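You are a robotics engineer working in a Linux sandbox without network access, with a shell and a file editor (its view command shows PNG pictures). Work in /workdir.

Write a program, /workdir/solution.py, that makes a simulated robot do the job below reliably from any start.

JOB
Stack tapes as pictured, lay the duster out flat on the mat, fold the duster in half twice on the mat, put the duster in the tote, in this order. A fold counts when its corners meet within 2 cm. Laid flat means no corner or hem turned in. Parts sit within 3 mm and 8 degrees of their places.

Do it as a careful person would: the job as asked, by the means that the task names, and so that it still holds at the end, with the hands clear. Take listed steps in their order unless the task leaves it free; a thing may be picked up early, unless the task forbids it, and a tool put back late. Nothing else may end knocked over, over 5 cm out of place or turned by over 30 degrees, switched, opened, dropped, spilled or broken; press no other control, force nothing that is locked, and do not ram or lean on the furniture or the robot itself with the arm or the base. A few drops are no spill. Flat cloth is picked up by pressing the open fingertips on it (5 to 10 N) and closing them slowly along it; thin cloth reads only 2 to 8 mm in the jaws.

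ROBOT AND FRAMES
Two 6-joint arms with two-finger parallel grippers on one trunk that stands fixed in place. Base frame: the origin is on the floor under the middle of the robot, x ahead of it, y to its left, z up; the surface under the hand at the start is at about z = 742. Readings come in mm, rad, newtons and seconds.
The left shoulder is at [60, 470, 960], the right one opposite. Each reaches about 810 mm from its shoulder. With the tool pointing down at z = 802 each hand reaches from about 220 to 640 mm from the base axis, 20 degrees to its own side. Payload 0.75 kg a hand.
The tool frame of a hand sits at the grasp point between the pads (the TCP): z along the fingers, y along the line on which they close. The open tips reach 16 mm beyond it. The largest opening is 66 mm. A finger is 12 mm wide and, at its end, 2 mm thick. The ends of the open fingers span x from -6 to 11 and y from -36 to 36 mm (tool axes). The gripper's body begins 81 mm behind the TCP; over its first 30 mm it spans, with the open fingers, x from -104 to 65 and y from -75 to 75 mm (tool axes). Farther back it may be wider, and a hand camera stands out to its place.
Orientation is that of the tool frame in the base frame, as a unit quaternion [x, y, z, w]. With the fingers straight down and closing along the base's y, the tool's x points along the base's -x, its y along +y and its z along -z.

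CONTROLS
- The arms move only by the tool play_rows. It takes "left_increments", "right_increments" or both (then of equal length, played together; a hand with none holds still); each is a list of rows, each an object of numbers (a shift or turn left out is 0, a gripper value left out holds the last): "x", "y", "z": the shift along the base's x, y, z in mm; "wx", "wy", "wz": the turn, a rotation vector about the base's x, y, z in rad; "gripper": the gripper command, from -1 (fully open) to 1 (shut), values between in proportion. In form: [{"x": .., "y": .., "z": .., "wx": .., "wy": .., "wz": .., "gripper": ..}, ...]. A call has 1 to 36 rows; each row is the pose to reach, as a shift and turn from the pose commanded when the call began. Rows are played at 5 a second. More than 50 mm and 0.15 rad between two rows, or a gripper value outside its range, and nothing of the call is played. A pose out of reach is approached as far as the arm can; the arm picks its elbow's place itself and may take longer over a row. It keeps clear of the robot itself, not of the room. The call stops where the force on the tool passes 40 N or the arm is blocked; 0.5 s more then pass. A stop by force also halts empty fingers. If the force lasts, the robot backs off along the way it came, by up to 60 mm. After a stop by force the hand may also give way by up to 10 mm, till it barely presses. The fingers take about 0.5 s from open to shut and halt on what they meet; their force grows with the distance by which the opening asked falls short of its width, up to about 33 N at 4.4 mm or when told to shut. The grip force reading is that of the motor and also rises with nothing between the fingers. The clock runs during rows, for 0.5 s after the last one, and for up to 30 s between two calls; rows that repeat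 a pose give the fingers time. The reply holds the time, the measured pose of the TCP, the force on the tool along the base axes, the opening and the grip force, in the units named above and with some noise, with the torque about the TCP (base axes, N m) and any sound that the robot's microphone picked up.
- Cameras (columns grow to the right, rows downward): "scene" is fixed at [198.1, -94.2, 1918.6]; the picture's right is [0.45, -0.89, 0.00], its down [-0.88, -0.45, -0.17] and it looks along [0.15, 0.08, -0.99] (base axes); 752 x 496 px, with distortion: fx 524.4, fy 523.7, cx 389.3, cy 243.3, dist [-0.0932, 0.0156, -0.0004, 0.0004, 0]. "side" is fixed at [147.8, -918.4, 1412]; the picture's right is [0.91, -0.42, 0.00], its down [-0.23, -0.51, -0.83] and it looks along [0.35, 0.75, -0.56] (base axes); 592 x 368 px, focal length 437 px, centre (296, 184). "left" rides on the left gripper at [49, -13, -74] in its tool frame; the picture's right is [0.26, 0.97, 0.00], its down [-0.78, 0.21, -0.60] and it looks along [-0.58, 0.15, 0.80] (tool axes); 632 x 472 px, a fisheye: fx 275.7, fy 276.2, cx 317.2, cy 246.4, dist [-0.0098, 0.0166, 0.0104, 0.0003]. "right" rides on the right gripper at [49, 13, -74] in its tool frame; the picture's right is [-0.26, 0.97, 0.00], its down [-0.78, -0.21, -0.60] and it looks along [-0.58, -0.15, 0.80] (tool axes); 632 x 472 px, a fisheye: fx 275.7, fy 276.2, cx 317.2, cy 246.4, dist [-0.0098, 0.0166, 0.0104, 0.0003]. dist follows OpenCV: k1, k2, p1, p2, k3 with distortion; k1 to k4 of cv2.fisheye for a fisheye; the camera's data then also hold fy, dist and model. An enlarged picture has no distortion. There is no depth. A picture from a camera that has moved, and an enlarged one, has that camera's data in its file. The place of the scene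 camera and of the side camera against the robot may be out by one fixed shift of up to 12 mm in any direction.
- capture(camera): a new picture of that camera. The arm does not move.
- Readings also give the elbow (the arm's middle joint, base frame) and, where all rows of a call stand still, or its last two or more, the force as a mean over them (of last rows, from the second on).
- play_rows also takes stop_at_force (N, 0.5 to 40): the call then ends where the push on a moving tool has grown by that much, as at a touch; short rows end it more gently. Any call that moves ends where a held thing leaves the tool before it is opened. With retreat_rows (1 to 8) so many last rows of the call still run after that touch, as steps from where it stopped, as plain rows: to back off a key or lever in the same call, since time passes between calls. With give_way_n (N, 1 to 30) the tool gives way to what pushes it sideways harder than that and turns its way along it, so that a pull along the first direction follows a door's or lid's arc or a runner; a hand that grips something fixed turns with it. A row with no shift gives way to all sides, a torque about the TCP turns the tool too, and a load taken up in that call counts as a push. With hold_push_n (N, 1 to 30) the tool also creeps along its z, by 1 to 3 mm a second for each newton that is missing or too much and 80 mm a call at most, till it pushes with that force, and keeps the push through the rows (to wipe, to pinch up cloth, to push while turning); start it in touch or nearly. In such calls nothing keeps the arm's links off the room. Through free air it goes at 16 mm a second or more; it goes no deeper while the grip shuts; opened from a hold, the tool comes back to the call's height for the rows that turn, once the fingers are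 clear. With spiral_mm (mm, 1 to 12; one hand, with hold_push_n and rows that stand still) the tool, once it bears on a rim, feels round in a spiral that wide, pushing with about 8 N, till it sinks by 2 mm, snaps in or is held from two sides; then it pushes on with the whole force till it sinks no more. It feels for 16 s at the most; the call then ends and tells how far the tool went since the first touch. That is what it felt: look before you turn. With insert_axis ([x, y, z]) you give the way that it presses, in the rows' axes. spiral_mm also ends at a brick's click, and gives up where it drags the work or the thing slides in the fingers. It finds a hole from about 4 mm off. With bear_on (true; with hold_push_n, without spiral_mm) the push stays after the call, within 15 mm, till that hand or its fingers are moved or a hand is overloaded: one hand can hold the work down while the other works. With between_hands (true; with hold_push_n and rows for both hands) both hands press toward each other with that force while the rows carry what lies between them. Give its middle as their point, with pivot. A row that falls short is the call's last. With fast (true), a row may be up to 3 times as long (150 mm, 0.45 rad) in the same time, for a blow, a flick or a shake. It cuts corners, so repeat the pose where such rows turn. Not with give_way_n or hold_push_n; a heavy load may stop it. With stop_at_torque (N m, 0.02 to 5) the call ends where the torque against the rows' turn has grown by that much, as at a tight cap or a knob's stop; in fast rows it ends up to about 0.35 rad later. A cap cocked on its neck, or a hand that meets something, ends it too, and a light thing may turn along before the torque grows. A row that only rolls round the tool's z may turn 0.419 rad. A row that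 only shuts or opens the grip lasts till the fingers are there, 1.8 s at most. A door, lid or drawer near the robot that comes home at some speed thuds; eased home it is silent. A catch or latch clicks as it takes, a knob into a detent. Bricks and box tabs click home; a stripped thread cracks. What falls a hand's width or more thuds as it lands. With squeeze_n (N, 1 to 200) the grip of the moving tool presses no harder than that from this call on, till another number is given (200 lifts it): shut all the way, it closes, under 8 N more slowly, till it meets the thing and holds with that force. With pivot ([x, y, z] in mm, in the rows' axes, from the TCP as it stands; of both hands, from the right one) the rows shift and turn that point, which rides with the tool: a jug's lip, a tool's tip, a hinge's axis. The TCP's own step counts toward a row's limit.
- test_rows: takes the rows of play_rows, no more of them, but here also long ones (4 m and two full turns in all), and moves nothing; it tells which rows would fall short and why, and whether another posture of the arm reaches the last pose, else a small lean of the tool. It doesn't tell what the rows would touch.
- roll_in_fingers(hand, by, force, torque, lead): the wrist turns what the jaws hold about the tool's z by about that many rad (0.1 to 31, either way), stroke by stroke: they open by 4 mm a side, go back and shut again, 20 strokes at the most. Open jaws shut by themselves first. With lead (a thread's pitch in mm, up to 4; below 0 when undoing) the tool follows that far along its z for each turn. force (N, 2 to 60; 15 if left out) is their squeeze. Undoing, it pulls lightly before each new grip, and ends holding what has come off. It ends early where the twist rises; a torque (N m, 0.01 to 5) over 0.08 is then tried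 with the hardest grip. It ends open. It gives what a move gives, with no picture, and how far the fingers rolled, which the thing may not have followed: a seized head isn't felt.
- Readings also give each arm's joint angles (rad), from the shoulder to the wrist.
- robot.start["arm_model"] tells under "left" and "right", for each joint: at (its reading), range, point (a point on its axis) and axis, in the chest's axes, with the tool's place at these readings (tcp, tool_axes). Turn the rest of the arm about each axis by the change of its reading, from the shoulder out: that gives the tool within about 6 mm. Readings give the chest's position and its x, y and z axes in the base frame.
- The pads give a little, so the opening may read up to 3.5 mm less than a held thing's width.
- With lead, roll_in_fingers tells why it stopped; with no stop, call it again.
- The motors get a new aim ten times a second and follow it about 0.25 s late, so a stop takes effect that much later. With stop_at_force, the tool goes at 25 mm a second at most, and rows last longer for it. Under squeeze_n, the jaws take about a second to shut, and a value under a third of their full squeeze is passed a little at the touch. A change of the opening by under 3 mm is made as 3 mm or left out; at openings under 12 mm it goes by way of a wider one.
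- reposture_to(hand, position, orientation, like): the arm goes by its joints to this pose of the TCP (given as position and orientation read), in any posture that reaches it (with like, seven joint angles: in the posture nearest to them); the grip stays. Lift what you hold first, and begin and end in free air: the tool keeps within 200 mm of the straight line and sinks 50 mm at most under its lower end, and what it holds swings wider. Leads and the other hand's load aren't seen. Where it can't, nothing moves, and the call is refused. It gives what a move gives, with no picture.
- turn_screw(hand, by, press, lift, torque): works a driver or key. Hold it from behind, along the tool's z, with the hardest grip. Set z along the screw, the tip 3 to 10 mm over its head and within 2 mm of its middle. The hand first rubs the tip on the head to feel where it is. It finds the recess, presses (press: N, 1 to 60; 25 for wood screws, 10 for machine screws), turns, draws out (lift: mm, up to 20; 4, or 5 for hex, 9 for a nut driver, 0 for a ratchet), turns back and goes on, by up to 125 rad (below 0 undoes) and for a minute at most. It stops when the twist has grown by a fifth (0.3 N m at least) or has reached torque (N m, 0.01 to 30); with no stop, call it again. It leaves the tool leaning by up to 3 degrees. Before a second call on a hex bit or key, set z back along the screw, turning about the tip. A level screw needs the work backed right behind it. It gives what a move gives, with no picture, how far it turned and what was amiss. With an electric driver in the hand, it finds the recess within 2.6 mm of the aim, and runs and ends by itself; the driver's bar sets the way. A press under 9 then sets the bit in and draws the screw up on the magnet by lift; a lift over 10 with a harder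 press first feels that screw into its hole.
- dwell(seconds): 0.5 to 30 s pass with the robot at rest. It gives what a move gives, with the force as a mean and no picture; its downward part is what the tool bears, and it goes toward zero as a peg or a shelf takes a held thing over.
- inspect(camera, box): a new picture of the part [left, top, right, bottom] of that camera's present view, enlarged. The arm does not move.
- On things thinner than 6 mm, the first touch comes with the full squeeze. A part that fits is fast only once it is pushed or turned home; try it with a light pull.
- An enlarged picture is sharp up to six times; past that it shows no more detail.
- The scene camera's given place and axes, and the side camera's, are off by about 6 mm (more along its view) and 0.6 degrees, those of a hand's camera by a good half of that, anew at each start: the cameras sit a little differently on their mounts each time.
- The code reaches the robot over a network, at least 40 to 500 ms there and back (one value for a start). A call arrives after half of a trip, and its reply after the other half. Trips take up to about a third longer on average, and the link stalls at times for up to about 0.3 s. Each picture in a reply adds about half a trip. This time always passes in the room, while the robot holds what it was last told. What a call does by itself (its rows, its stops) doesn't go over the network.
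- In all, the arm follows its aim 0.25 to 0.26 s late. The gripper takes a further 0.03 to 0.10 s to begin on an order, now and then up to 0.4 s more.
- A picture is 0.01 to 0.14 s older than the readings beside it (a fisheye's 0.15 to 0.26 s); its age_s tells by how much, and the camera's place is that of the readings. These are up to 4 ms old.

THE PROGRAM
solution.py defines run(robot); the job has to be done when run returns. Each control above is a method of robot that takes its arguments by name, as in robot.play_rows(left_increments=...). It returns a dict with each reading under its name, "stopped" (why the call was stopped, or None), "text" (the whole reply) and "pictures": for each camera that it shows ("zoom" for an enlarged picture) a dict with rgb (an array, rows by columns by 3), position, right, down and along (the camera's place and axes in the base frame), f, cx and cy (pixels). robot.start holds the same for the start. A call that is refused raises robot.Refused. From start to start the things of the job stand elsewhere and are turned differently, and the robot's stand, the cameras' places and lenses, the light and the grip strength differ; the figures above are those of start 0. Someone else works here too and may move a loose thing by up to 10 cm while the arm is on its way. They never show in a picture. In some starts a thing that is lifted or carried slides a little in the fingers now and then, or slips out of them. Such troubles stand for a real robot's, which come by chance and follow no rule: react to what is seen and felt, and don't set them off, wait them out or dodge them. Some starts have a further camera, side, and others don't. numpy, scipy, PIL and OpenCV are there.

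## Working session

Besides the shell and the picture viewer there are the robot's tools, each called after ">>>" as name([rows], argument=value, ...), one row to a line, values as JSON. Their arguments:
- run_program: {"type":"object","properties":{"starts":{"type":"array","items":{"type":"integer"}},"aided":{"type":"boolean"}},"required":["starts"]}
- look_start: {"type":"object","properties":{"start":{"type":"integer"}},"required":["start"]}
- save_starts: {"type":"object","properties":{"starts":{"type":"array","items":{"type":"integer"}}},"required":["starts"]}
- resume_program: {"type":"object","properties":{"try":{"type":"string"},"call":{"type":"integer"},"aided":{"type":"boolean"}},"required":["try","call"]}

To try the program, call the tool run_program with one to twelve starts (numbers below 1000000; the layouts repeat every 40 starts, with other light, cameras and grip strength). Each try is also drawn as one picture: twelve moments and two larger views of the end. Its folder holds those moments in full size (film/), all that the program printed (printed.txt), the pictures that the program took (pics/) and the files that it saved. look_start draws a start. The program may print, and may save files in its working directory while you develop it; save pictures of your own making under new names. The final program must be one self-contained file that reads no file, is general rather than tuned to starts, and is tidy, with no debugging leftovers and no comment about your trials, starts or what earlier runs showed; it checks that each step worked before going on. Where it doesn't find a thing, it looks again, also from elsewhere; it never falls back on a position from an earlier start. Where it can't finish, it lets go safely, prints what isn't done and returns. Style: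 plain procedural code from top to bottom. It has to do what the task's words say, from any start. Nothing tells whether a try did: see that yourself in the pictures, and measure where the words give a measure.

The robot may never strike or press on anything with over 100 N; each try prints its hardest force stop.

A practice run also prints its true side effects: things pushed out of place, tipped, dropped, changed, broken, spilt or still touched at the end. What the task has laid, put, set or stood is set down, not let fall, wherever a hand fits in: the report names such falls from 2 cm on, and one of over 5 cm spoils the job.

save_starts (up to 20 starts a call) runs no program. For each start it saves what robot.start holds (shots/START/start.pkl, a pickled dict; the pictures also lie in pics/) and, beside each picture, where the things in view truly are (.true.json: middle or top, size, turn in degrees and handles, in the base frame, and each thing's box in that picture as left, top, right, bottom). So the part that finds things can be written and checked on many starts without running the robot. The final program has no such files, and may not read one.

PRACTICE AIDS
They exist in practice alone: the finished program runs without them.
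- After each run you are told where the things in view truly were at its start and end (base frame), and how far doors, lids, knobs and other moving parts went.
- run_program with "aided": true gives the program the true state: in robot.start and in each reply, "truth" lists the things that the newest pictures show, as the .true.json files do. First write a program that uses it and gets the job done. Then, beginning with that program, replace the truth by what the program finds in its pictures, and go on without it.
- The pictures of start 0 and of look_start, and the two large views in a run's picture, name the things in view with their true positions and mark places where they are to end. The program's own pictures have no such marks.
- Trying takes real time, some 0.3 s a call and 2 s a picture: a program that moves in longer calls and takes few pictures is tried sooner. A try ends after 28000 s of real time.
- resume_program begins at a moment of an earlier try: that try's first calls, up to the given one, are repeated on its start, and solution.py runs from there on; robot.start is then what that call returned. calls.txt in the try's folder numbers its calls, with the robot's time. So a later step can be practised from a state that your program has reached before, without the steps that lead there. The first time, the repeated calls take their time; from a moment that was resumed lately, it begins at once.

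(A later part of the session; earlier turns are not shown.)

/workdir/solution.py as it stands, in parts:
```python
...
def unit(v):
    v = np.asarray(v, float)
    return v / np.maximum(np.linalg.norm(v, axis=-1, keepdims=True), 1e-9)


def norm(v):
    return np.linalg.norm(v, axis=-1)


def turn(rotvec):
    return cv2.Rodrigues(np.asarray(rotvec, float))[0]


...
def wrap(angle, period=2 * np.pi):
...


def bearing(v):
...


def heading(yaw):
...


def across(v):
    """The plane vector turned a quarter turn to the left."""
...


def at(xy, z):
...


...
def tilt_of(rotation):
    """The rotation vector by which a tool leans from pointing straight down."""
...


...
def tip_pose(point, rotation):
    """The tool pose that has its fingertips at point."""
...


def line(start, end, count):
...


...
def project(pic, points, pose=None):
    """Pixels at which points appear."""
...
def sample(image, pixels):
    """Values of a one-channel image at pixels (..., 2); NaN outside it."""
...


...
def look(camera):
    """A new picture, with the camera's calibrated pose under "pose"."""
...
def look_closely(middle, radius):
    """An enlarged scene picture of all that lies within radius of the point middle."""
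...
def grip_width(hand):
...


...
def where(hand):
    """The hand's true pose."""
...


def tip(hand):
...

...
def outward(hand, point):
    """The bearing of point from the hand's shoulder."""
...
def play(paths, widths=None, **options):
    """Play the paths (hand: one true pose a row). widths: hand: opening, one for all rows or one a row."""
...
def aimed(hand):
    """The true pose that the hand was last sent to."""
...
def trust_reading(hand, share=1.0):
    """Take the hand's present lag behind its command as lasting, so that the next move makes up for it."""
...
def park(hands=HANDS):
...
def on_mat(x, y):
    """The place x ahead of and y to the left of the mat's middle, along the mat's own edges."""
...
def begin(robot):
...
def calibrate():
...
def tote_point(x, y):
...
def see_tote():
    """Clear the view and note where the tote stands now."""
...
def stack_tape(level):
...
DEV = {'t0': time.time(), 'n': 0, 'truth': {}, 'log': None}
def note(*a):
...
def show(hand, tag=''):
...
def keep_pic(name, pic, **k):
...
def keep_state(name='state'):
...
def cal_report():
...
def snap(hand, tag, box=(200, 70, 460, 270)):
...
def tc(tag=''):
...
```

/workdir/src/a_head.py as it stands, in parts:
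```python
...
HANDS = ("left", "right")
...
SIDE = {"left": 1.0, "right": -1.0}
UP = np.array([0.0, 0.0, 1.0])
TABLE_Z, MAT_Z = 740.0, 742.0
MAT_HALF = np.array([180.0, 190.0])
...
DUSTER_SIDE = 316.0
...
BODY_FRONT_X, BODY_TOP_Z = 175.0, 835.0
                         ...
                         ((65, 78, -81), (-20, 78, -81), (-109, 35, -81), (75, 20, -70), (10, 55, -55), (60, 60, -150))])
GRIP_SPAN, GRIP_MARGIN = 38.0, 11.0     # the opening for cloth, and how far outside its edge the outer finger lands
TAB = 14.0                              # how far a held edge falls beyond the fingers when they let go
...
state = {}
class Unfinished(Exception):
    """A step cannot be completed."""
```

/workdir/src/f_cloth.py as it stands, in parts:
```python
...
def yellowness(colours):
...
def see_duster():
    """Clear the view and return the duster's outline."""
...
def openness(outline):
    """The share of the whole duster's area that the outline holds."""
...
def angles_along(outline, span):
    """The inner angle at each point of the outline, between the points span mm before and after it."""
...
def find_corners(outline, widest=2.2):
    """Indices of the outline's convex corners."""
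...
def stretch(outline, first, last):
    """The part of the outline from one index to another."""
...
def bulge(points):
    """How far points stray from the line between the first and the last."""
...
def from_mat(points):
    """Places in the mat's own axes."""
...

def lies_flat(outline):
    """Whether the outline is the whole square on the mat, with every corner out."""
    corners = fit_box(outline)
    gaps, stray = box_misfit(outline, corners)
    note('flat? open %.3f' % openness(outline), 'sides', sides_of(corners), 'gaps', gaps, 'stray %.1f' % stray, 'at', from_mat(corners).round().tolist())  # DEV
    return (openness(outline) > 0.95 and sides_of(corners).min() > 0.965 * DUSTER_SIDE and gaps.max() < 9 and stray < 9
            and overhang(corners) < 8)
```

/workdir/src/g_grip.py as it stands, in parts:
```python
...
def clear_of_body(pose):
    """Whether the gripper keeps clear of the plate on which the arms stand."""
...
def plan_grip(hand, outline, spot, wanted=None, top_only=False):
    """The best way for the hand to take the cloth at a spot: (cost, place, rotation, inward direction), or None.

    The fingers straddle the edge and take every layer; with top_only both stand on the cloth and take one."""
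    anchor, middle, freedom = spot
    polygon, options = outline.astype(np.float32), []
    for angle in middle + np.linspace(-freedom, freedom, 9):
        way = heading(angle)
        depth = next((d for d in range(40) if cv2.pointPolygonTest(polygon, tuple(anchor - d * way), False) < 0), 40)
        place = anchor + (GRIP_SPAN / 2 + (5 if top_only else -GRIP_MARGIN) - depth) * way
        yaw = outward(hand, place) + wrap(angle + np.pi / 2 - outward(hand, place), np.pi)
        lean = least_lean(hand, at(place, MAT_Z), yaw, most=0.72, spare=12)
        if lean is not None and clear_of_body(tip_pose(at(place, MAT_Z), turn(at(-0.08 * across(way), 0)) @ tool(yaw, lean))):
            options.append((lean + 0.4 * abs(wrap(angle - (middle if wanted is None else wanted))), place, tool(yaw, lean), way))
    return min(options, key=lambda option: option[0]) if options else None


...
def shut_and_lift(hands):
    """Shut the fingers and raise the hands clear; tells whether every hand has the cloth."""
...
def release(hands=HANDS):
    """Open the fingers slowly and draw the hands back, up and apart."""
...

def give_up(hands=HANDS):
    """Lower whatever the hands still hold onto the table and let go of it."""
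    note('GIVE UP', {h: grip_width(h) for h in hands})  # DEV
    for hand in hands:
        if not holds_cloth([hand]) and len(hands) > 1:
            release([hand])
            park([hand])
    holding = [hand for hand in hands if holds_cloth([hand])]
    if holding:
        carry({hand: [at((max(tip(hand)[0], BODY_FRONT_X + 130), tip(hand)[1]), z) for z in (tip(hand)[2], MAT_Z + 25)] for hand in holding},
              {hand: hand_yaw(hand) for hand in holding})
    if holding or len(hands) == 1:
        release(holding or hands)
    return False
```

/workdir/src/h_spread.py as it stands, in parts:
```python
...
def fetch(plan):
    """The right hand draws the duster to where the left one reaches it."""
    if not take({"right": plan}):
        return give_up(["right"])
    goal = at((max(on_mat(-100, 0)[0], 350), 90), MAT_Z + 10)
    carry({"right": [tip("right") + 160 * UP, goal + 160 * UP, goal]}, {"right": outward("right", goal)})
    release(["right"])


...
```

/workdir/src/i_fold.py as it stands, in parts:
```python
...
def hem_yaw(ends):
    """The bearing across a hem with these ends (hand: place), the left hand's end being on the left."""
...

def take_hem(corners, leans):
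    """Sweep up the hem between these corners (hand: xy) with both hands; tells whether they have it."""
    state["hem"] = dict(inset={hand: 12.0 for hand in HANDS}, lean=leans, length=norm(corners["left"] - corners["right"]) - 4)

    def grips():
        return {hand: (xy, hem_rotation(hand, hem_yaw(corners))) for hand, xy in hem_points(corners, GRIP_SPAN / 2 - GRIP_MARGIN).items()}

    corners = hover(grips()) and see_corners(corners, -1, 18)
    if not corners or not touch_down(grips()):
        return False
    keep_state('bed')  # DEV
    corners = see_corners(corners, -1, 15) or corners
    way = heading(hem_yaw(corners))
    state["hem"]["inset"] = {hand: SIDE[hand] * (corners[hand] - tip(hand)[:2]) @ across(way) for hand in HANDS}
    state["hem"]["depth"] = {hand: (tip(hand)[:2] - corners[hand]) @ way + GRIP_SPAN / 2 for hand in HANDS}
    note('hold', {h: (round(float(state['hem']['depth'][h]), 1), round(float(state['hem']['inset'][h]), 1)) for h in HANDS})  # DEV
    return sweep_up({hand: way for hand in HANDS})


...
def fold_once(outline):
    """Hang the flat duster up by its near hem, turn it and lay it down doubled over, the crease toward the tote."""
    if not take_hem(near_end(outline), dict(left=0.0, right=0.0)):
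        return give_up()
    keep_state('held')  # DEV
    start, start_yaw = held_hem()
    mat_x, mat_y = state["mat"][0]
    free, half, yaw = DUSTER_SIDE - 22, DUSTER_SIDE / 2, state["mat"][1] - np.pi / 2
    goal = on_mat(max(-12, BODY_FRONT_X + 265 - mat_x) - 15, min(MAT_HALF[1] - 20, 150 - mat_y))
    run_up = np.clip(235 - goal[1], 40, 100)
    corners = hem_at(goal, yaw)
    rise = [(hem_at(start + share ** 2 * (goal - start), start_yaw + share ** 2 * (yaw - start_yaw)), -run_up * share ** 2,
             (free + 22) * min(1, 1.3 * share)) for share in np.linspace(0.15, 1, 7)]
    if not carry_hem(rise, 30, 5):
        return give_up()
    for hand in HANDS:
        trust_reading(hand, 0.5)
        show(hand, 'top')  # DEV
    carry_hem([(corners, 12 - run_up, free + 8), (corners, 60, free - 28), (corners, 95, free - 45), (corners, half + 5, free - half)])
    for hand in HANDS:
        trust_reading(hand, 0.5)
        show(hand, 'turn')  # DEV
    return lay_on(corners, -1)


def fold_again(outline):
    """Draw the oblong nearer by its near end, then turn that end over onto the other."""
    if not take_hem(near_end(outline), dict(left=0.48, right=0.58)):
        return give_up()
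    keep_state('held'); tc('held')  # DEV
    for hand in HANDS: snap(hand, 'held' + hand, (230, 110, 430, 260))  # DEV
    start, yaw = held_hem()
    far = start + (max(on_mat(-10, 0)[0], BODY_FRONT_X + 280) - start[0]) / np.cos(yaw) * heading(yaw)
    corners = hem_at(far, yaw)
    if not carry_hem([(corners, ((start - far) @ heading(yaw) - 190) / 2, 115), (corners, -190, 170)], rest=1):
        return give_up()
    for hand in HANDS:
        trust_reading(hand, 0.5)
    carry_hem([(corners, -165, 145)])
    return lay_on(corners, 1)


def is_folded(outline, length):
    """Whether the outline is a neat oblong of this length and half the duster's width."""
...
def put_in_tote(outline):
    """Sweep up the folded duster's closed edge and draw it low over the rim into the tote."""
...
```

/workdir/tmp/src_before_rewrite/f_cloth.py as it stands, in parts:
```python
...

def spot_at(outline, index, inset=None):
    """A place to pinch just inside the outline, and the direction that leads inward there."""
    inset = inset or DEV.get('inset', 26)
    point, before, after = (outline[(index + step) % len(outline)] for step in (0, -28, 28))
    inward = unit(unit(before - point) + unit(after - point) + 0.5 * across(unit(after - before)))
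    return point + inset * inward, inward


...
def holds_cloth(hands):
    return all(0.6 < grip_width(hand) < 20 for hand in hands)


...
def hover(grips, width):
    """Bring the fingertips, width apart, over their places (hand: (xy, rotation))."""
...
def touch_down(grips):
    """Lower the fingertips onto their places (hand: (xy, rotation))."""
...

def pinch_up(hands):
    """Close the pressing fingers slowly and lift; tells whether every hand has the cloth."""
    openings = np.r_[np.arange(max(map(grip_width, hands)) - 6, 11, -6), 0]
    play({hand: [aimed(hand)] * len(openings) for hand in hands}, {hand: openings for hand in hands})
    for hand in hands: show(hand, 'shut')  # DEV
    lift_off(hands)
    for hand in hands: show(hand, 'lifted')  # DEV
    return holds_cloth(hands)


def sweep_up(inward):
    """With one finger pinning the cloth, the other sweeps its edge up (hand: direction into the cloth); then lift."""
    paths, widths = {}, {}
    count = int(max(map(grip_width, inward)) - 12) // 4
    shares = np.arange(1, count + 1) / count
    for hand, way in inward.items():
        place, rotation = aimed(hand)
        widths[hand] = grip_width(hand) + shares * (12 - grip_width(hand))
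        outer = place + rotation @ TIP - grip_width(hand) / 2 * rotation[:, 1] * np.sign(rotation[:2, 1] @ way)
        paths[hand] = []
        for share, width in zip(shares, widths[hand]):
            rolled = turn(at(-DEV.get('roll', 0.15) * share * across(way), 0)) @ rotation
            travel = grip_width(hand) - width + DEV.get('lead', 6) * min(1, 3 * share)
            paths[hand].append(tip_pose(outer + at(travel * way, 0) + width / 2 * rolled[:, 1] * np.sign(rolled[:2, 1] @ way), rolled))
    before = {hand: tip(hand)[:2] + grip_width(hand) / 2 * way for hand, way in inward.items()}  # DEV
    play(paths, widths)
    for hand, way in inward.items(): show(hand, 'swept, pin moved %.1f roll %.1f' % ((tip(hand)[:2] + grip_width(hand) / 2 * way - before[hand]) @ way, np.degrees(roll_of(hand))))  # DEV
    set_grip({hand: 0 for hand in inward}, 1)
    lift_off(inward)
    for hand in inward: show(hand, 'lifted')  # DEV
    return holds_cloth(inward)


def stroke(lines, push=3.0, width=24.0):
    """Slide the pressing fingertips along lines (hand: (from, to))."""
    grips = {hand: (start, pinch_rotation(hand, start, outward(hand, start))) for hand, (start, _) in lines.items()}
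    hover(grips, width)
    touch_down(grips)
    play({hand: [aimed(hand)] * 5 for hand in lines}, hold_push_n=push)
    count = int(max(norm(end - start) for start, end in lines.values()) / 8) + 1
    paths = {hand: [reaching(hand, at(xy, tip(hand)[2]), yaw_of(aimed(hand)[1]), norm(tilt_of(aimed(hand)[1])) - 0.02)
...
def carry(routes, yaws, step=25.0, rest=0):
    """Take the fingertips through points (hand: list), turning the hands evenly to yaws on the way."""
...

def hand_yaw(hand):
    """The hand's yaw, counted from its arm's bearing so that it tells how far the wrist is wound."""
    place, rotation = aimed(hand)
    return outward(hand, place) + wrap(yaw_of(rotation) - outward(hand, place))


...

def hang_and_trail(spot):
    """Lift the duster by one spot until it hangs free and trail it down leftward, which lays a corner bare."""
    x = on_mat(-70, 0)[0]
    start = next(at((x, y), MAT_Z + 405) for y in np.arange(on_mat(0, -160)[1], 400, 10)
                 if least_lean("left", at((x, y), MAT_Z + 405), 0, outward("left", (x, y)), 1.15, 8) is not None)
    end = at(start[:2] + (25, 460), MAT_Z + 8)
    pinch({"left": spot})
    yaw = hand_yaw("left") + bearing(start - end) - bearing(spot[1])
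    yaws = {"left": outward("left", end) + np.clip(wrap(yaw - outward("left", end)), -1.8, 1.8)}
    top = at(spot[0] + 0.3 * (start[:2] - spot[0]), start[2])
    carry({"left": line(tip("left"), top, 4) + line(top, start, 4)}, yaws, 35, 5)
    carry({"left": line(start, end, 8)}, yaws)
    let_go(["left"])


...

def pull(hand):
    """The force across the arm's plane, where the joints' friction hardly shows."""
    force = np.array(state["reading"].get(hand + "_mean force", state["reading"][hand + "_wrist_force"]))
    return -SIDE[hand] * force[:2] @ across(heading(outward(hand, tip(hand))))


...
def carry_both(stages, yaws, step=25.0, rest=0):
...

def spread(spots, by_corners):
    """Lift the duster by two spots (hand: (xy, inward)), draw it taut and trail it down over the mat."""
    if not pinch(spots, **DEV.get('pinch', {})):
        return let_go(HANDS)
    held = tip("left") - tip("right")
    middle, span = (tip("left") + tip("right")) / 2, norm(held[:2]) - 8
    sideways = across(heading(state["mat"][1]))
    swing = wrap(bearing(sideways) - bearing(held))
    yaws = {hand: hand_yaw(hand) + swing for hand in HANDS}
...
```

View /workdir/tmp/m.png

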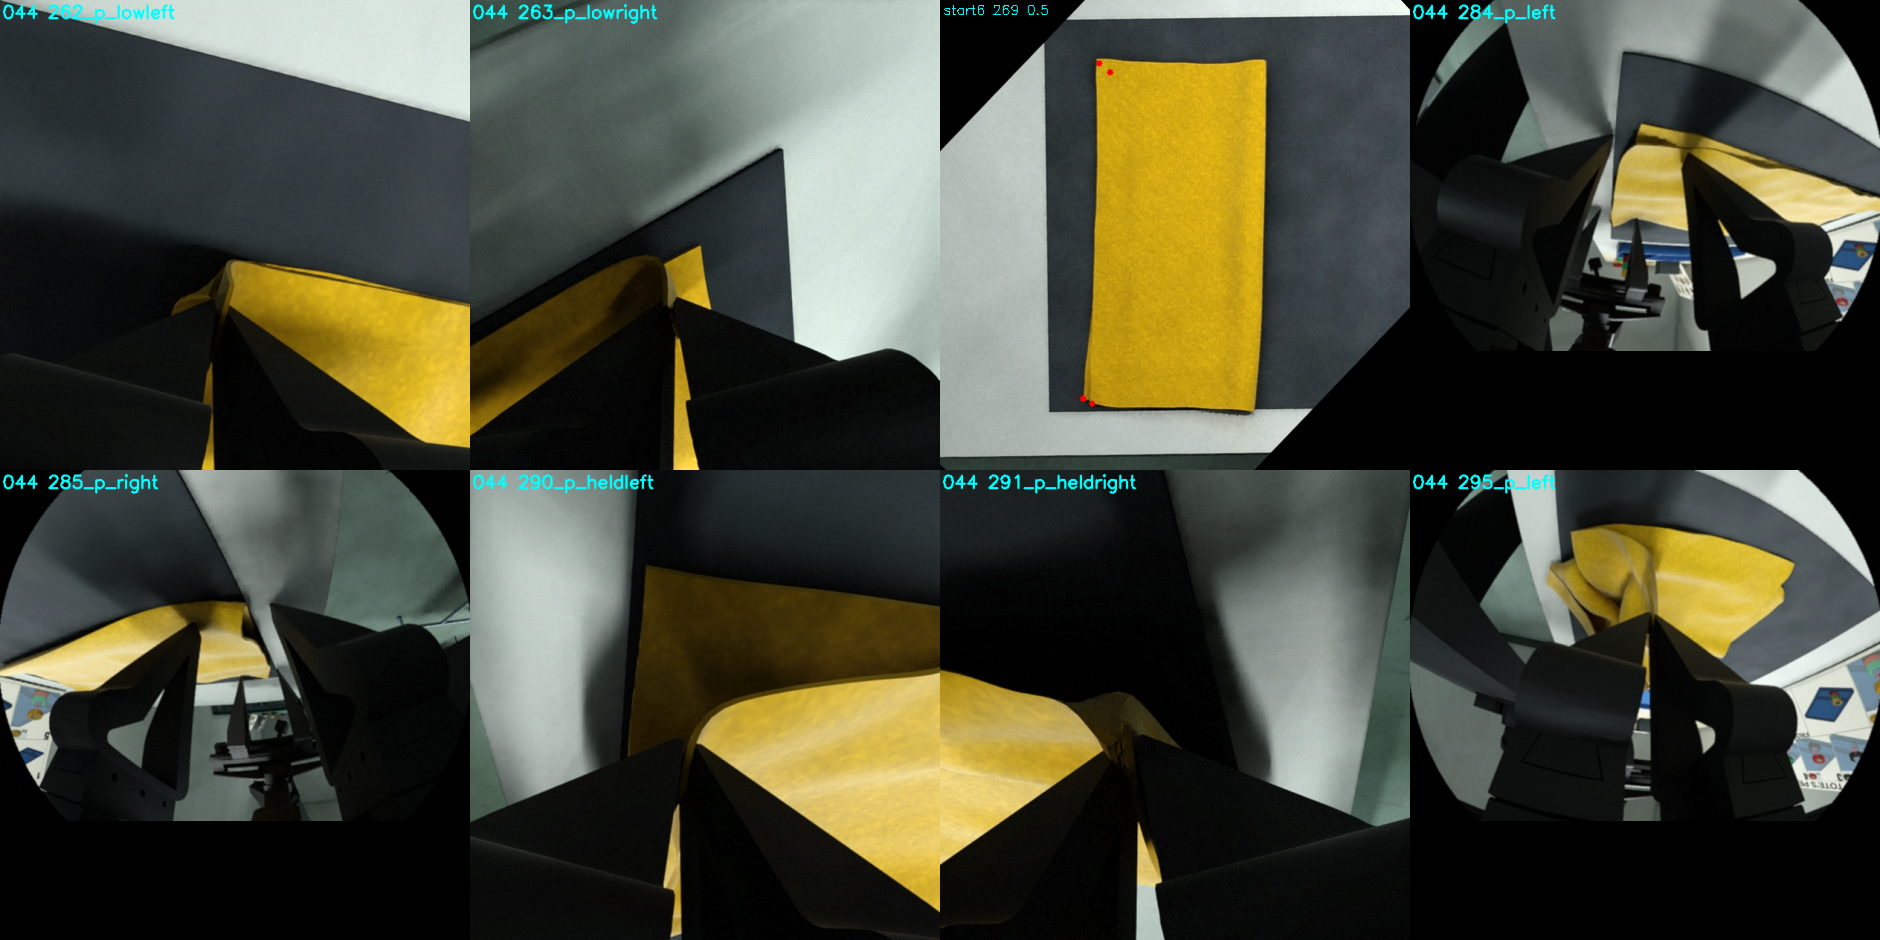

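```bash
cd /workdir && for s in 4 7 10 17; do grep -B9 'GIVE UP' runs/044_start$s/notes.txt | grep -v -e ' bed ' -e 'near \[' -e 'flat?' -e 'cloth open' | sed -e 's/the commanded pose is now the measured one//' -e 's/(the readings are from after the stop)//' -e 's/lag \[[^]]*\] \[[^]]*\]//' | cut -c1-160; echo; done; grep -h -e 'stopped' -e 'said' runs/044_start*/notes.txt | sed -e 's/^\[[^]]*\]//' -e 's/[0-9]\+/N/g' | sort | uniq -c | sort -rn | cut -c1-260 | head -20
```

```text
[250 520s 463r] ACTION slant
[250 520s 463r] take {'left': ([-60.0, 356.0], -102, 0.0), 'right': ([-54.0, -22.0], 130, 0.0)} 
[260 543s 486r] swept, pin moved -14.8 roll -9.7 left tip [409.9 345.7 743.9]  F [-5.5, 14.1, 20.5] w 13.5 gf 5.6
[260 543s 486r] swept, pin moved -15.8 roll 9.6 right tip [413.7 -37.5 744.9]  F [2.9, -5.0, 12.8] w 11.7 gf 2.2
[262 547s 491r] lifted left tip [396.  327.6 774.1]  F [-0.7, 0.4, -5.1] w 0.0 gf 26.1
[262 547s 491r] lifted right tip [395.1 -28.9 765.4]  F [1.1, 1.6, -4.6] w 1.6 gf 33.6
[262 547s 491r] GIVE UP {'left': 0.0, 'right': 1.6}
--
[300 635s 592r] swept, pin moved -14.6 roll -9.9 left tip [410.8 356.3 744.2]  F [-5.9, 12.0, 17.4] w 12.3 gf 4.8
[300 635s 592r] swept, pin moved -11.6 roll 9.2 right tip [443.3  -5.6 745.3]  F [-2.5, -7.5, 7.4] w 10.9 gf 1.6
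[301 635s 595r] stopped: stopped in row 1 (left hand): the held thing left the tool; 
[302 639s 598r] lifted left tip [401.1 340.  779.8]  F [-1.3, 0.4, -5.2] w 0.0 gf 25.7
[302 639s 598r] lifted right tip [437.3  -7.3 774.3]  F [2.0, 1.7, -4.4] w 1.6 gf 33.3
[302 639s 598r] GIVE UP {'left': 0.0, 'right': 1.6}

[341 616s 675r] stopped: stopped in row 6 (right hand): the force on the tool passed its limit at 42 N ; 
[341 617s 675r] swept, pin moved -4.6 roll 6.7 left tip [348.2 134.7 746.4]  F [-2.9, 5.3, 2.2] w 10.1 gf 1.8
[341 617s 675r] swept, pin moved -18.0 roll -6.3 right tip [ 344.3 -146.5  744.7]  F [-0.6, -0.4, 4.6] w 12.5 gf 0.6
[343 619s 679r] stopped: stopped in row 3 (right hand): the held thing left the tool; 
[343 620s 679r] lifted left tip [345.5 137.7 767.2]  F [-0.3, 0.9, 1.1] w 2.1 gf 22.8
[343 620s 679r] lifted right tip [ 343.5 -149.4  766.8]  F [-1.0, -1.1, 0.9] w 0.0 gf 16.7
[343 620s 679r] GIVE UP {'left': 2.1, 'right': 0.0}
--
[363 660s 721r] lifted right tip [ 339.2 -141.5  780.8]  F [0.9, -0.2, -6.0] w 0.8 gf 23.3
[364 664s 727r]   span 275 259.8 pull -0.7 0.4 2.1 0.8
[365 665s 729r]   span 283 264.9 pull -0.2 -0.4 2.1 0.8
[366 666s 731r]   span 291 270.6 pull 0.7 -0.5 2.1 0.8
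[367 668s 732r]   span 299 277.2 pull 1.1 -0.0 2.1 0.8
[368 669s 734r]   span 307 284.4 pull 1.3 -0.2 2.1 0.8
[369 670s 736r]   span 315 291.6 pull 1.6 0.1 2.1 0.8
[370 671s 738r]   span 323 296.1 pull 1.8 0.6 2.1 0.8
[370 671s 738r] taut 294 away False swing 0.03
[371 675s 745r] GIVE UP {'left': 2.1, 'right': 0.4}

[168 277s 196r] TAPES DONE
[170 277s 198r] ACTION hang
[170 277s 198r] take {'left': ([220.0, 458.0], -107, 0.28)} 
[179 295s 224r] swept, pin moved -8.1 roll -9.2 left tip [674.6 443.8 744.8]  F [-2.2, 2.7, 6.5] w 12.2 gf 1.6
[181 298s 228r] lifted left tip [663.6 430.5 759.4]  F [9.3, 0.6, -5.5] w 0.0 gf 16.3
[181 298s 228r] GIVE UP {'left': 0.0}

[300 467s 438r] hems []
[300 467s 438r] ACTION hang
[300 467s 438r] take {'left': ([-233.0, 233.0], -72, 0.0)} 
[311 483s 456r] swept, pin moved 5.6 roll -15.8 left tip [292.3 291.9 725.6]  F [-9.4, 0.5, 6.3] w 11.9 gf 0.0
[313 486s 460r] lifted left tip [298.4 295.8 766.9]  F [1.2, -1.2, -4.9] w 0.0 gf 26.0
[313 486s 460r] GIVE UP {'left': 0.0}
--
[423 707s 776r] ACTION hang
[423 707s 776r] take {'left': ([-239.0, -104.0], 77, 0.0)} 
[434 725s 798r] swept, pin moved 9.3 roll -0.1 left tip [272.9 -11.4 689.2]  F [-7.6, 8.1, 1.9] w 11.9 gf 0.2
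[436 728s 801r] lifted left tip [287.3  -3.3 721.5]  F [3.5, -8.0, -5.3] w 0.0 gf 26.0
[436 728s 801r] GIVE UP {'left': 0.0}

     26  stopped: stopped in row N (left hand): the force on the tool passed its limit at N N (the readings are from after the stop); the commanded pose is now the measured one
     11  stopped: stopped in row N (left hand): the held thing left the tool; the commanded pose is now the measured one
     10  stopped: stopped in row N (right hand): the held thing left the tool; the commanded pose is now the measured one
      7  stopped: stopped in row N (right hand): the force on the tool passed its limit at N N (the readings are from after the stop); the commanded pose is now the measured one
      2  said: left hand out of reach, approached as far as the arm can: row N (row N: the arm is stretched; short by N.N mm and N.N rad)
```

```bash
cd /workdir && python3 - <<'EOF'
import re
def sub(path, a, b, cnt=1):
    s = open(path).read(); assert a in s, (path, a); open(path, 'w').write(s.replace(a, b, cnt))
def cut(path, a, b, new):
    s = open(path).read(); i = s.index(a); j = s.index(b, i) if b else len(s); open(path, 'w').write(s[:i] + new + s[j:])
sub('src/a_head.py', 'GRIP_SPAN, GRIP_MARGIN = 38.0, 11.0 ', 'GRIP_SPAN, GRIP_MARGIN = 36.0, 8.0  ')
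G = 'src/g_grip.py'
sub(G, 'def spot_at(', '''def nearest():
    """The least x on the mat at which a hem can be taken, clear of the robot's body and of the mat's rim."""
    return max(-154, BODY_FRONT_X + 105 - state["mat"][0][0])


def spot_at(''')
sub(G, 'return all(0.6 < grip_width(hand) < 20', 'return all(1.0 < grip_width(hand) < 20')
sub(G, '''        if lean is not None and clear_of_body(''', '''        on_table = from_mat(place)[0] > -MAT_HALF[0] - 5
        if lean is not None and on_table and clear_of_body(''')
cut(G, 'def pinch_up(', 'def hand_yaw(', '''def pinch_up(hands):
    """Close the pressing fingers slowly, which gathers the top layer, and lift."""
    openings = np.linspace(GRIP_SPAN - 4, 12, 5)
    for first in range(0, 5, 2):
        if play({hand: [aimed(hand)] * (5 - first) for hand in hands}, {hand: openings[first:] for hand in hands}):
            break
    for hand in hands: show(hand, 'pinched')  # DEV
    return shut_and_lift(hands)


def outer_finger(hand, way):
    """The tip of the finger that lies against the direction way."""
    closing = where(hand)[1][:, 1]
    return tip(hand) - np.sign(closing[:2] @ way) * grip_width(hand) / 2 * closing


def sweep_up(inward):
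    """While one finger pins the cloth, the other sweeps up every layer of its edge (hand: direction into the cloth); then lift."""
    starts = {hand: (outer_finger(hand, way), where(hand)[1]) for hand, way in inward.items()}
    trace = {hand: [] for hand in inward}  # DEV
    for share in np.arange(1, 7) / 6:
        opening, paths = GRIP_SPAN + share * (12 - GRIP_SPAN), {}
        for hand, way in inward.items():
            start, rotation = starts[hand]
            rolled = turn(at(-0.15 * share * across(way), 0)) @ rotation
            outer = at(start[:2] + share * (GRIP_SPAN - 8) * way, outer_finger(hand, way)[2])
            paths[hand] = [tip_pose(outer + np.sign(rolled[:2, 1] @ way) * opening / 2 * rolled[:, 1], rolled)] * 3
        play(paths, {hand: opening for hand in inward}, hold_push_n=4, insert_axis=[0, 0, -1])
        for hand, way in inward.items(): d = outer_finger(hand, way) - starts[hand][0]; trace[hand].append('%.0f/%.1f' % (d[:2] @ way, d[2]))  # DEV
    note('swept', trace)  # DEV
    return shut_and_lift(inward)


def take(plans, all_layers=False):
    """Carry out planned grips (hand: plan); tells whether every hand has the cloth."""
    grips = {hand: plan[1:3] for hand, plan in plans.items()}
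    all_layers = all_layers or DEV.get('sweep') and not DEV.pop('top', 0)  # DEV
    note('take', {h: (from_mat(p[1]).round().tolist(), round(float(np.degrees(bearing(p[3])))), round(float(norm(tilt_of(p[2]))), 2)) for h, p in plans.items()}, 'all' * bool(all_layers))  # DEV
    if not (hover(grips) and touch_down(grips)):
        return False
    return sweep_up({hand: plan[3] for hand, plan in plans.items()}) if all_layers else pinch_up(plans)


''')
cut(G, 'def give_up(', None, '''def give_up(hands=HANDS):
    """Set down whatever the hands still hold and let go of it."""
    note('GIVE UP', {h: grip_width(h) for h in hands})  # DEV
    holding = [hand for hand in hands if grip_width(hand) > 0.3 and tip(hand)[2] > MAT_Z + 15]
    empty = [hand for hand in hands if hand not in holding]
    if empty:
        release(empty)
    if holding:
        park(empty)
        middle = np.mean([tip(hand) for hand in holding], axis=0)
        shift = at(on_mat(nearest() + 80, 0)[:1].tolist() + [0.0] - middle[:2], 0) * (middle[2] > MAT_Z + 100)
        carry({hand: [tip(hand) + shift, at(tip(hand) + shift, MAT_Z + 18)] for hand in holding}, {hand: hand_yaw(hand) for hand in holding})
        release(holding)
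    return False


''')
sub(G, 'shift = at(on_mat(nearest() + 80, 0)[:1].tolist() + [0.0] - middle[:2], 0) * (middle[2] > MAT_Z + 100)', 'shift = at((on_mat(nearest() + 80, 0)[0], 0) - middle[:2], 0) * (middle[2] > MAT_Z + 100)')
H = 'src/h_spread.py'
cut(H, 'def hang_and_trail(', 'def pull(', '''def hang_and_trail(plan):
    """Lift the duster by one spot until it hangs free and trail it down rightward, which lays a corner bare."""
    if not take({"left": plan}):
        return give_up(["left"])
    end = at((on_mat(nearest() + 75, 0)[0], max(-115, on_mat(0, -145)[1])), MAT_Z + 10)
    start = end + (-10, 470, 415)
    yaw = hand_yaw("left") + bearing(start - end) - bearing(plan[3])
    yaws = {"left": outward("left", end) + np.clip(wrap(yaw - outward("left", end)), -1.8, 1.8)}
    top = at(plan[1] + 0.3 * (start[:2] - plan[1]), start[2] + 10)
    if not carry({"left": line(tip("left"), top, 4) + line(top, start, 4)}, yaws, 35, 5):
        return give_up(["left"])
    bend = at(start[:2] + 0.25 * (end - start)[:2], start[2] - 50)
    carry({"left": line(start, bend, 2) + line(bend, end, 6)}, yaws)
    release(["left"])


def fetch(plan):
    """The right hand draws the duster to where the left one reaches it."""
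    if not take({"right": plan}):
        return give_up(["right"])
    goal = at((on_mat(nearest() + 55, 0)[0], 90), MAT_Z + 10)
    carry({"right": [tip("right") + 160 * UP, goal + 160 * UP, goal]}, {"right": outward("right", goal)})
    release(["right"])


''')
cut(H, 'def spread(', None, '''def spread(plans, body, by_hem):
    """Lift the duster by two grips, draw it taut and trail it down over the mat.

    body is a point within the cloth. Held by a hem, it is laid down with the same face up."""
    if not take(plans):
        return give_up()
    held = (tip("left") - tip("right"))[:2]
    middle, span = (tip("left") + tip("right"))[:2] / 2, norm(held) - 6
    swing = wrap(state["mat"][1] + np.pi / 2 - bearing(held))
    yaws = {hand: hand_yaw(hand) + swing for hand in HANDS}
    away = by_hem and (body - middle) @ across(held) > 0
    free = DUSTER_SIDE - 20 if by_hem else 255
    side = np.clip(-state["mat"][0][1], -12, 12) if by_hem else max(30, 40 - state["mat"][0][1])
    high = on_mat(-60, side)
    routes = {hand: [at(middle + share ** 2 * (high - middle) + SIDE[hand] * span / 2 * heading(bearing(held) + swing * share ** 2),
                        MAT_Z + (free + 30) * min(1, 1.3 * share)) for share in np.linspace(0.15, 1, 7)] for hand in HANDS}
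    if not carry(routes, yaws, 30, 3):
        return give_up()
    for _ in range(20 * by_hem):
        note('  span', round(span), round(norm(tip('left') - tip('right')), 1), 'pull %.1f %.1f' % (pull('left'), pull('right')), grip_width('left'), grip_width('right'))  # DEV
        if pull("left") + pull("right") > 3 or norm(tip("left") - tip("right")) > DUSTER_SIDE - 26:
            break
        span += 8
        carry_both([(-60, side, free + 30)], span, yaws, 30, 2)
    span = norm(tip("left") - tip("right")) - 2
    note('taut', round(span), 'away', away, 'swing %.2f' % swing)  # DEV
    near = nearest() + TAB
    if away:
        approach = [(-222, side, free + 30), (-222, side, free - 20)]
        end = near + DUSTER_SIDE - 2 * TAB
        trail = [(-120, side, free - 45), (end - 25, side, 32)]
    else:
        first, end = (205, near) if by_hem else (150, near + 15)
        approach = [(first, side, free + 30), (first - 10, side, free + 8)]
        trail = [(first - 120, side, free - 25), (end + 25, side, 32)]
    if not carry_both(approach, span, yaws, 25, 3):
        return give_up()
    for hand in HANDS:
        trust_reading(hand, 0.5)
    carry_both(trail, span, yaws, 22)
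    for hand in HANDS:
        trust_reading(hand)
    carry_both([(end, side, 14)], span, yaws, 12, 1)
    for hand in HANDS: show(hand, 'down %s' % from_mat(tip(hand)))  # DEV
    release()
    return away


def share_out(outline, spots, wanted=None):
    """Two spots dealt to the hands in the way that suits them best: (cost, plans), or None."""
    options = []
    for pair in (spots, spots[::-1]):
        swing = abs(wrap(bearing(pair[0][0] - pair[1][0]) - np.pi / 2))
        plans = {hand: plan_grip(hand, outline, spot, wanted) for hand, spot in zip(HANDS, pair)} if swing < 1.9 else {}
        if plans and all(plans.values()):
            options.append((swing + sum(plan[0] for plan in plans.values()), plans))
    return min(options, key=lambda option: option[0]) if options else None


def corner_grips(outline, first, last):
    """Grips at the two ends of the hem that runs from one index of the outline to another: (cost, plans), or None."""
    return share_out(outline, [spot_at(outline, first), spot_at(outline, last)], bearing(across(outline[last] - outline[first])))


def hem_grips(outline, favour):
    """Grips at two corners that have a whole straight hem between them, or None; favour is the best way for it to face."""
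    corners = find_corners(outline, 2.15)
    angles = angles_along(outline, 35)
    options = []
    for first in corners:
        for last in corners:
            hem = stretch(outline, first, last)
            length = norm(hem[-1] - hem[0])
            dealt = 0.86 < length / DUSTER_SIDE < 1.05 and len(hem) < 1.2 * length and bulge(hem) < 26 and corner_grips(outline, first, last)
            if dealt:
                doubt = abs(length - 0.98 * DUSTER_SIDE) / 15 + bulge(hem) / 15 + abs(angles[[first, last]] - np.pi / 2).sum() / 0.6
                options.append((doubt + 0.3 * dealt[0] + 1.5 * across(unit(hem[-1] - hem[0])) @ favour, dealt[1]))
    note('hems', np.round(sorted(o[0] for o in options), 1))  # DEV
    return min(options, key=lambda option: option[0])[1] if options else None


def apex_grips(outline):
    """Where the duster lies doubled in a triangle: grips at its far corner and its right one, which share a hem; or None."""
    x, y = from_mat(outline).T
    apex, end = (x - 0.2 * abs(y - y.mean())).argmax(), (y + 0.3 * x).argmin()
    note('apex', from_mat(outline[[apex, end]]).round().tolist(), np.degrees(angles_along(outline, 25)[apex]).round())  # DEV
    dealt = (200 < norm(outline[apex] - outline[end]) < 1.05 * DUSTER_SIDE and angles_along(outline, 25)[apex] < 2.2
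             and corner_grips(outline, end, apex))
    return dealt[1] if dealt else None


def slant_grips(outline):
    """Where the outline spans a diagonal: a grip at its right end, and one on a hem some way short of its left end."""
    thinned = outline[::2]
    lengths = norm(thinned[:, None] - thinned[None])
    right, left = sorted(2 * np.array(np.unravel_index(lengths.argmax(), lengths.shape)), key=lambda index: outline[index, 1])
    note('diameter', lengths.max().round())  # DEV
    if lengths.max() < 1.22 * DUSTER_SIDE:
        return None
    axis, options = unit(outline[left] - outline[right]), []
    for step in (-100, -80, -60, 0, 60, 80, 100):
        index = (left + step) % len(outline)
        aside = abs((outline[index] - outline[left]) @ across(axis))
        dealt = aside >= 0.45 * abs(step) and share_out(outline, [spot_at(outline, right), spot_at(outline, index, 0.5 if step else 0.8)])
        if dealt and step:
            beyond = (index + 15 * np.sign(step)) % len(outline)
            crooked = bulge(stretch(outline, *((left, beyond) if step > 0 else (beyond, left))))
            options.append((abs(aside / abs(step) - 0.71) * 100 + 2 * crooked - 0.3 * aside + 5 * dealt[0], dealt[1]))
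        elif dealt:
            options.append((100, dealt[1]))
    return min(options, key=lambda option: option[0])[1] if options else None


def loose_end(hand, outline, spurned=(), top_only=False):
    """A grip at the spot within the hand's reach that is most likely a corner, or None."""
    merit = norm(outline - outline.mean(0)) - 25 * abs(angles_along(outline, 20) - np.pi / 2)
    for place in spurned:
        merit -= 150 * (norm(outline - place) < 70)
    plans = (plan_grip(hand, outline, spot_at(outline, index), top_only=top_only) for index in np.argsort(-merit)[::4])
    return next((plan for plan in plans if plan), None)


def lay_flat():
    """Open the duster step by step until it lies flat on the mat; its outline."""
    steps, spurned, away = [], [], False
    for _ in range(DEV.get('steps', 24)):
        outline = see_duster()
        hems = next((k for k, step in enumerate(steps[::-1]) if step != "hem"), len(steps))
        if lies_flat(outline, 9 + 1.5 * steps.count("hem")):
            return outline
        hem = (openness(outline) > 0.75 and hems < 6 and hem_grips(outline, heading(np.pi * away))
               or steps[-1:] == ["slant"] and apex_grips(outline))
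        slant = not hem and steps[-1:] == ["hang"] and slant_grips(outline)
        steps.append("hem" if hem else "slant" if slant else "hang")
        note('ACTION', steps[-1])  # DEV
        if hem or slant:
            away, spurned = spread(hem or slant, outline.mean(0), bool(hem)), []
            continue
        top_only = steps[-3:] == ["hang"] * 3 and steps.count("hang") % 2 == 1
        DEV['top'] = top_only  # DEV
        plan = loose_end("left", outline, spurned, top_only)
        if plan:
            hang_and_trail(plan)
            spurned = [tip("left")[:2]]
        elif loose_end("right", outline):
            fetch(loose_end("right", outline))
        else:
            break
    raise Unfinished("the duster could not be laid flat")


''')
F = 'src/f_cloth.py'
sub(F, 'def lies_flat(outline):', 'def lies_flat(outline, tolerance):')
sub(F, 'gaps.max() < 9 and stray < 9', 'gaps.max() < tolerance and stray < tolerance')
I = 'src/i_fold.py'
sub(I, '''def take_hem(corners, leans):
    """Sweep up the hem''', '''def take_hem(corners, leans, all_layers):
    """Pick up the hem''')
sub(I, '''    return sweep_up({hand: way for hand in HANDS})
''', '''    state["hem"]["corners"] = corners
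    return sweep_up({hand: way for hand in HANDS}) if all_layers or DEV.get('sweep') else pinch_up(HANDS)


def left_behind(hand):
    """Whether cloth still lies where the hand has just lifted its corner from."""
    corners = state["hem"]["corners"]
    way = heading(hem_yaw(corners))
    points = [at(corners[hand] + ahead * way - SIDE[hand] * inward * across(way), MAT_Z + 1) for ahead in range(2, 24, 3) for inward in range(3, 19, 3)]
    pic = look(hand)
    share = np.mean(sample(yellowness(pic["rgb"].astype(np.float32)), project(pic, np.array(points))) > 0.3)
    keep_pic('p_behind' + hand, pic); note('left behind', hand, '%.2f' % share)  # DEV
    return share > 0.4
''')
sub(I, 'dict(left=0.0, right=0.0))', 'dict(left=0.0, right=0.0), False)')
sub(I, 'dict(left=0.48, right=0.58)):', 'dict(left=0.48, right=0.58), True) or left_behind("left"):')
sub(I, "    for hand in HANDS: snap(hand, 'held' + hand, (230, 110, 430, 260))  # DEV\n", '')
sub(I, 'goal = on_mat(max(-12, BODY_FRONT_X + 265 - mat_x) - 15, min', 'goal = on_mat(nearest() + half - 10, min')
sub(I, '''    mat_x, mat_y = state["mat"][0]
''', '')
sub(I, '150 - mat_y))', '150 - state["mat"][0][1]))')
sub(I, 'not take({"right": plan}):', 'not take({"right": plan}, True):')
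EOF
cat > exp.py <<'EOF'
@guarded
def run(robot):
    DEV['steps'] = 9
    begin(robot); calibrate(); cal_report()
    DEV['sweep'] = int(robot.start['left_position'][0] * 10) % 2 == 1
    for level in range(4): stack_tape(level)
    note('TAPES DONE', DEV['sweep']); keep_state('tapes')
    o = lay_flat(); note('FLAT')
    fold_once(o); o = see_duster(); ok = is_folded(o, DUSTER_SIDE); note('FOLD1', ok); tc('F1')
    if not ok: return
    for k in range(3):
        done = fold_again(o); o = see_duster()
        if done or not is_folded(o, DUSTER_SIDE): break
    ok = is_folded(o, DUSTER_SIDE / 2); note('FOLD2', ok); tc('F2')
    if not ok: return
    see_tote(); put_in_tote(o); park(); tc('END'); keep_pic('p_end', look_closely(at(tote_point(45, 0), MAT_Z), 150))
EOF
./mk.sh; cat > chk.py <<'EOF'
import ast, builtins, sys
src = open('solution.py').read(); tree = ast.parse(src)
top = set(dir(builtins))
for n in ast.walk(tree):
    if isinstance(n, (ast.Import, ast.ImportFrom)): top |= {(a.asname or a.name).split('.')[0] for a in n.names}
for n in tree.body:
    if isinstance(n, (ast.FunctionDef, ast.ClassDef)): top.add(n.name)
    elif isinstance(n, ast.Assign): top |= {x.id for t in n.targets for x in ast.walk(t) if isinstance(x, ast.Name)}
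used = set()
for f in tree.body:
    names = {x.id for x in ast.walk(f) if isinstance(x, ast.Name) and isinstance(x.ctx, ast.Load)}; used |= names
    if isinstance(f, (ast.FunctionDef, ast.ClassDef)):
        local = {x.id for x in ast.walk(f) if isinstance(x, ast.Name) and not isinstance(x.ctx, ast.Load)} | {x.arg for x in ast.walk(f) if isinstance(x, ast.arg)} | {x.name for x in ast.walk(f) if isinstance(x, (ast.FunctionDef, ast.ExceptHandler))}
        if names - local - top: print('undefined in', f.name, names - local - top)
        if len(sys.argv) > 1 and local - names - {f.name, '_', None}: print('unused local in', f.name, local - names - {f.name, '_'})
if len(sys.argv) > 1: print('unused', top - used - set(dir(builtins)))
EOF
python3 chk.py
```

```text
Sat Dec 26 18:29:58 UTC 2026
```

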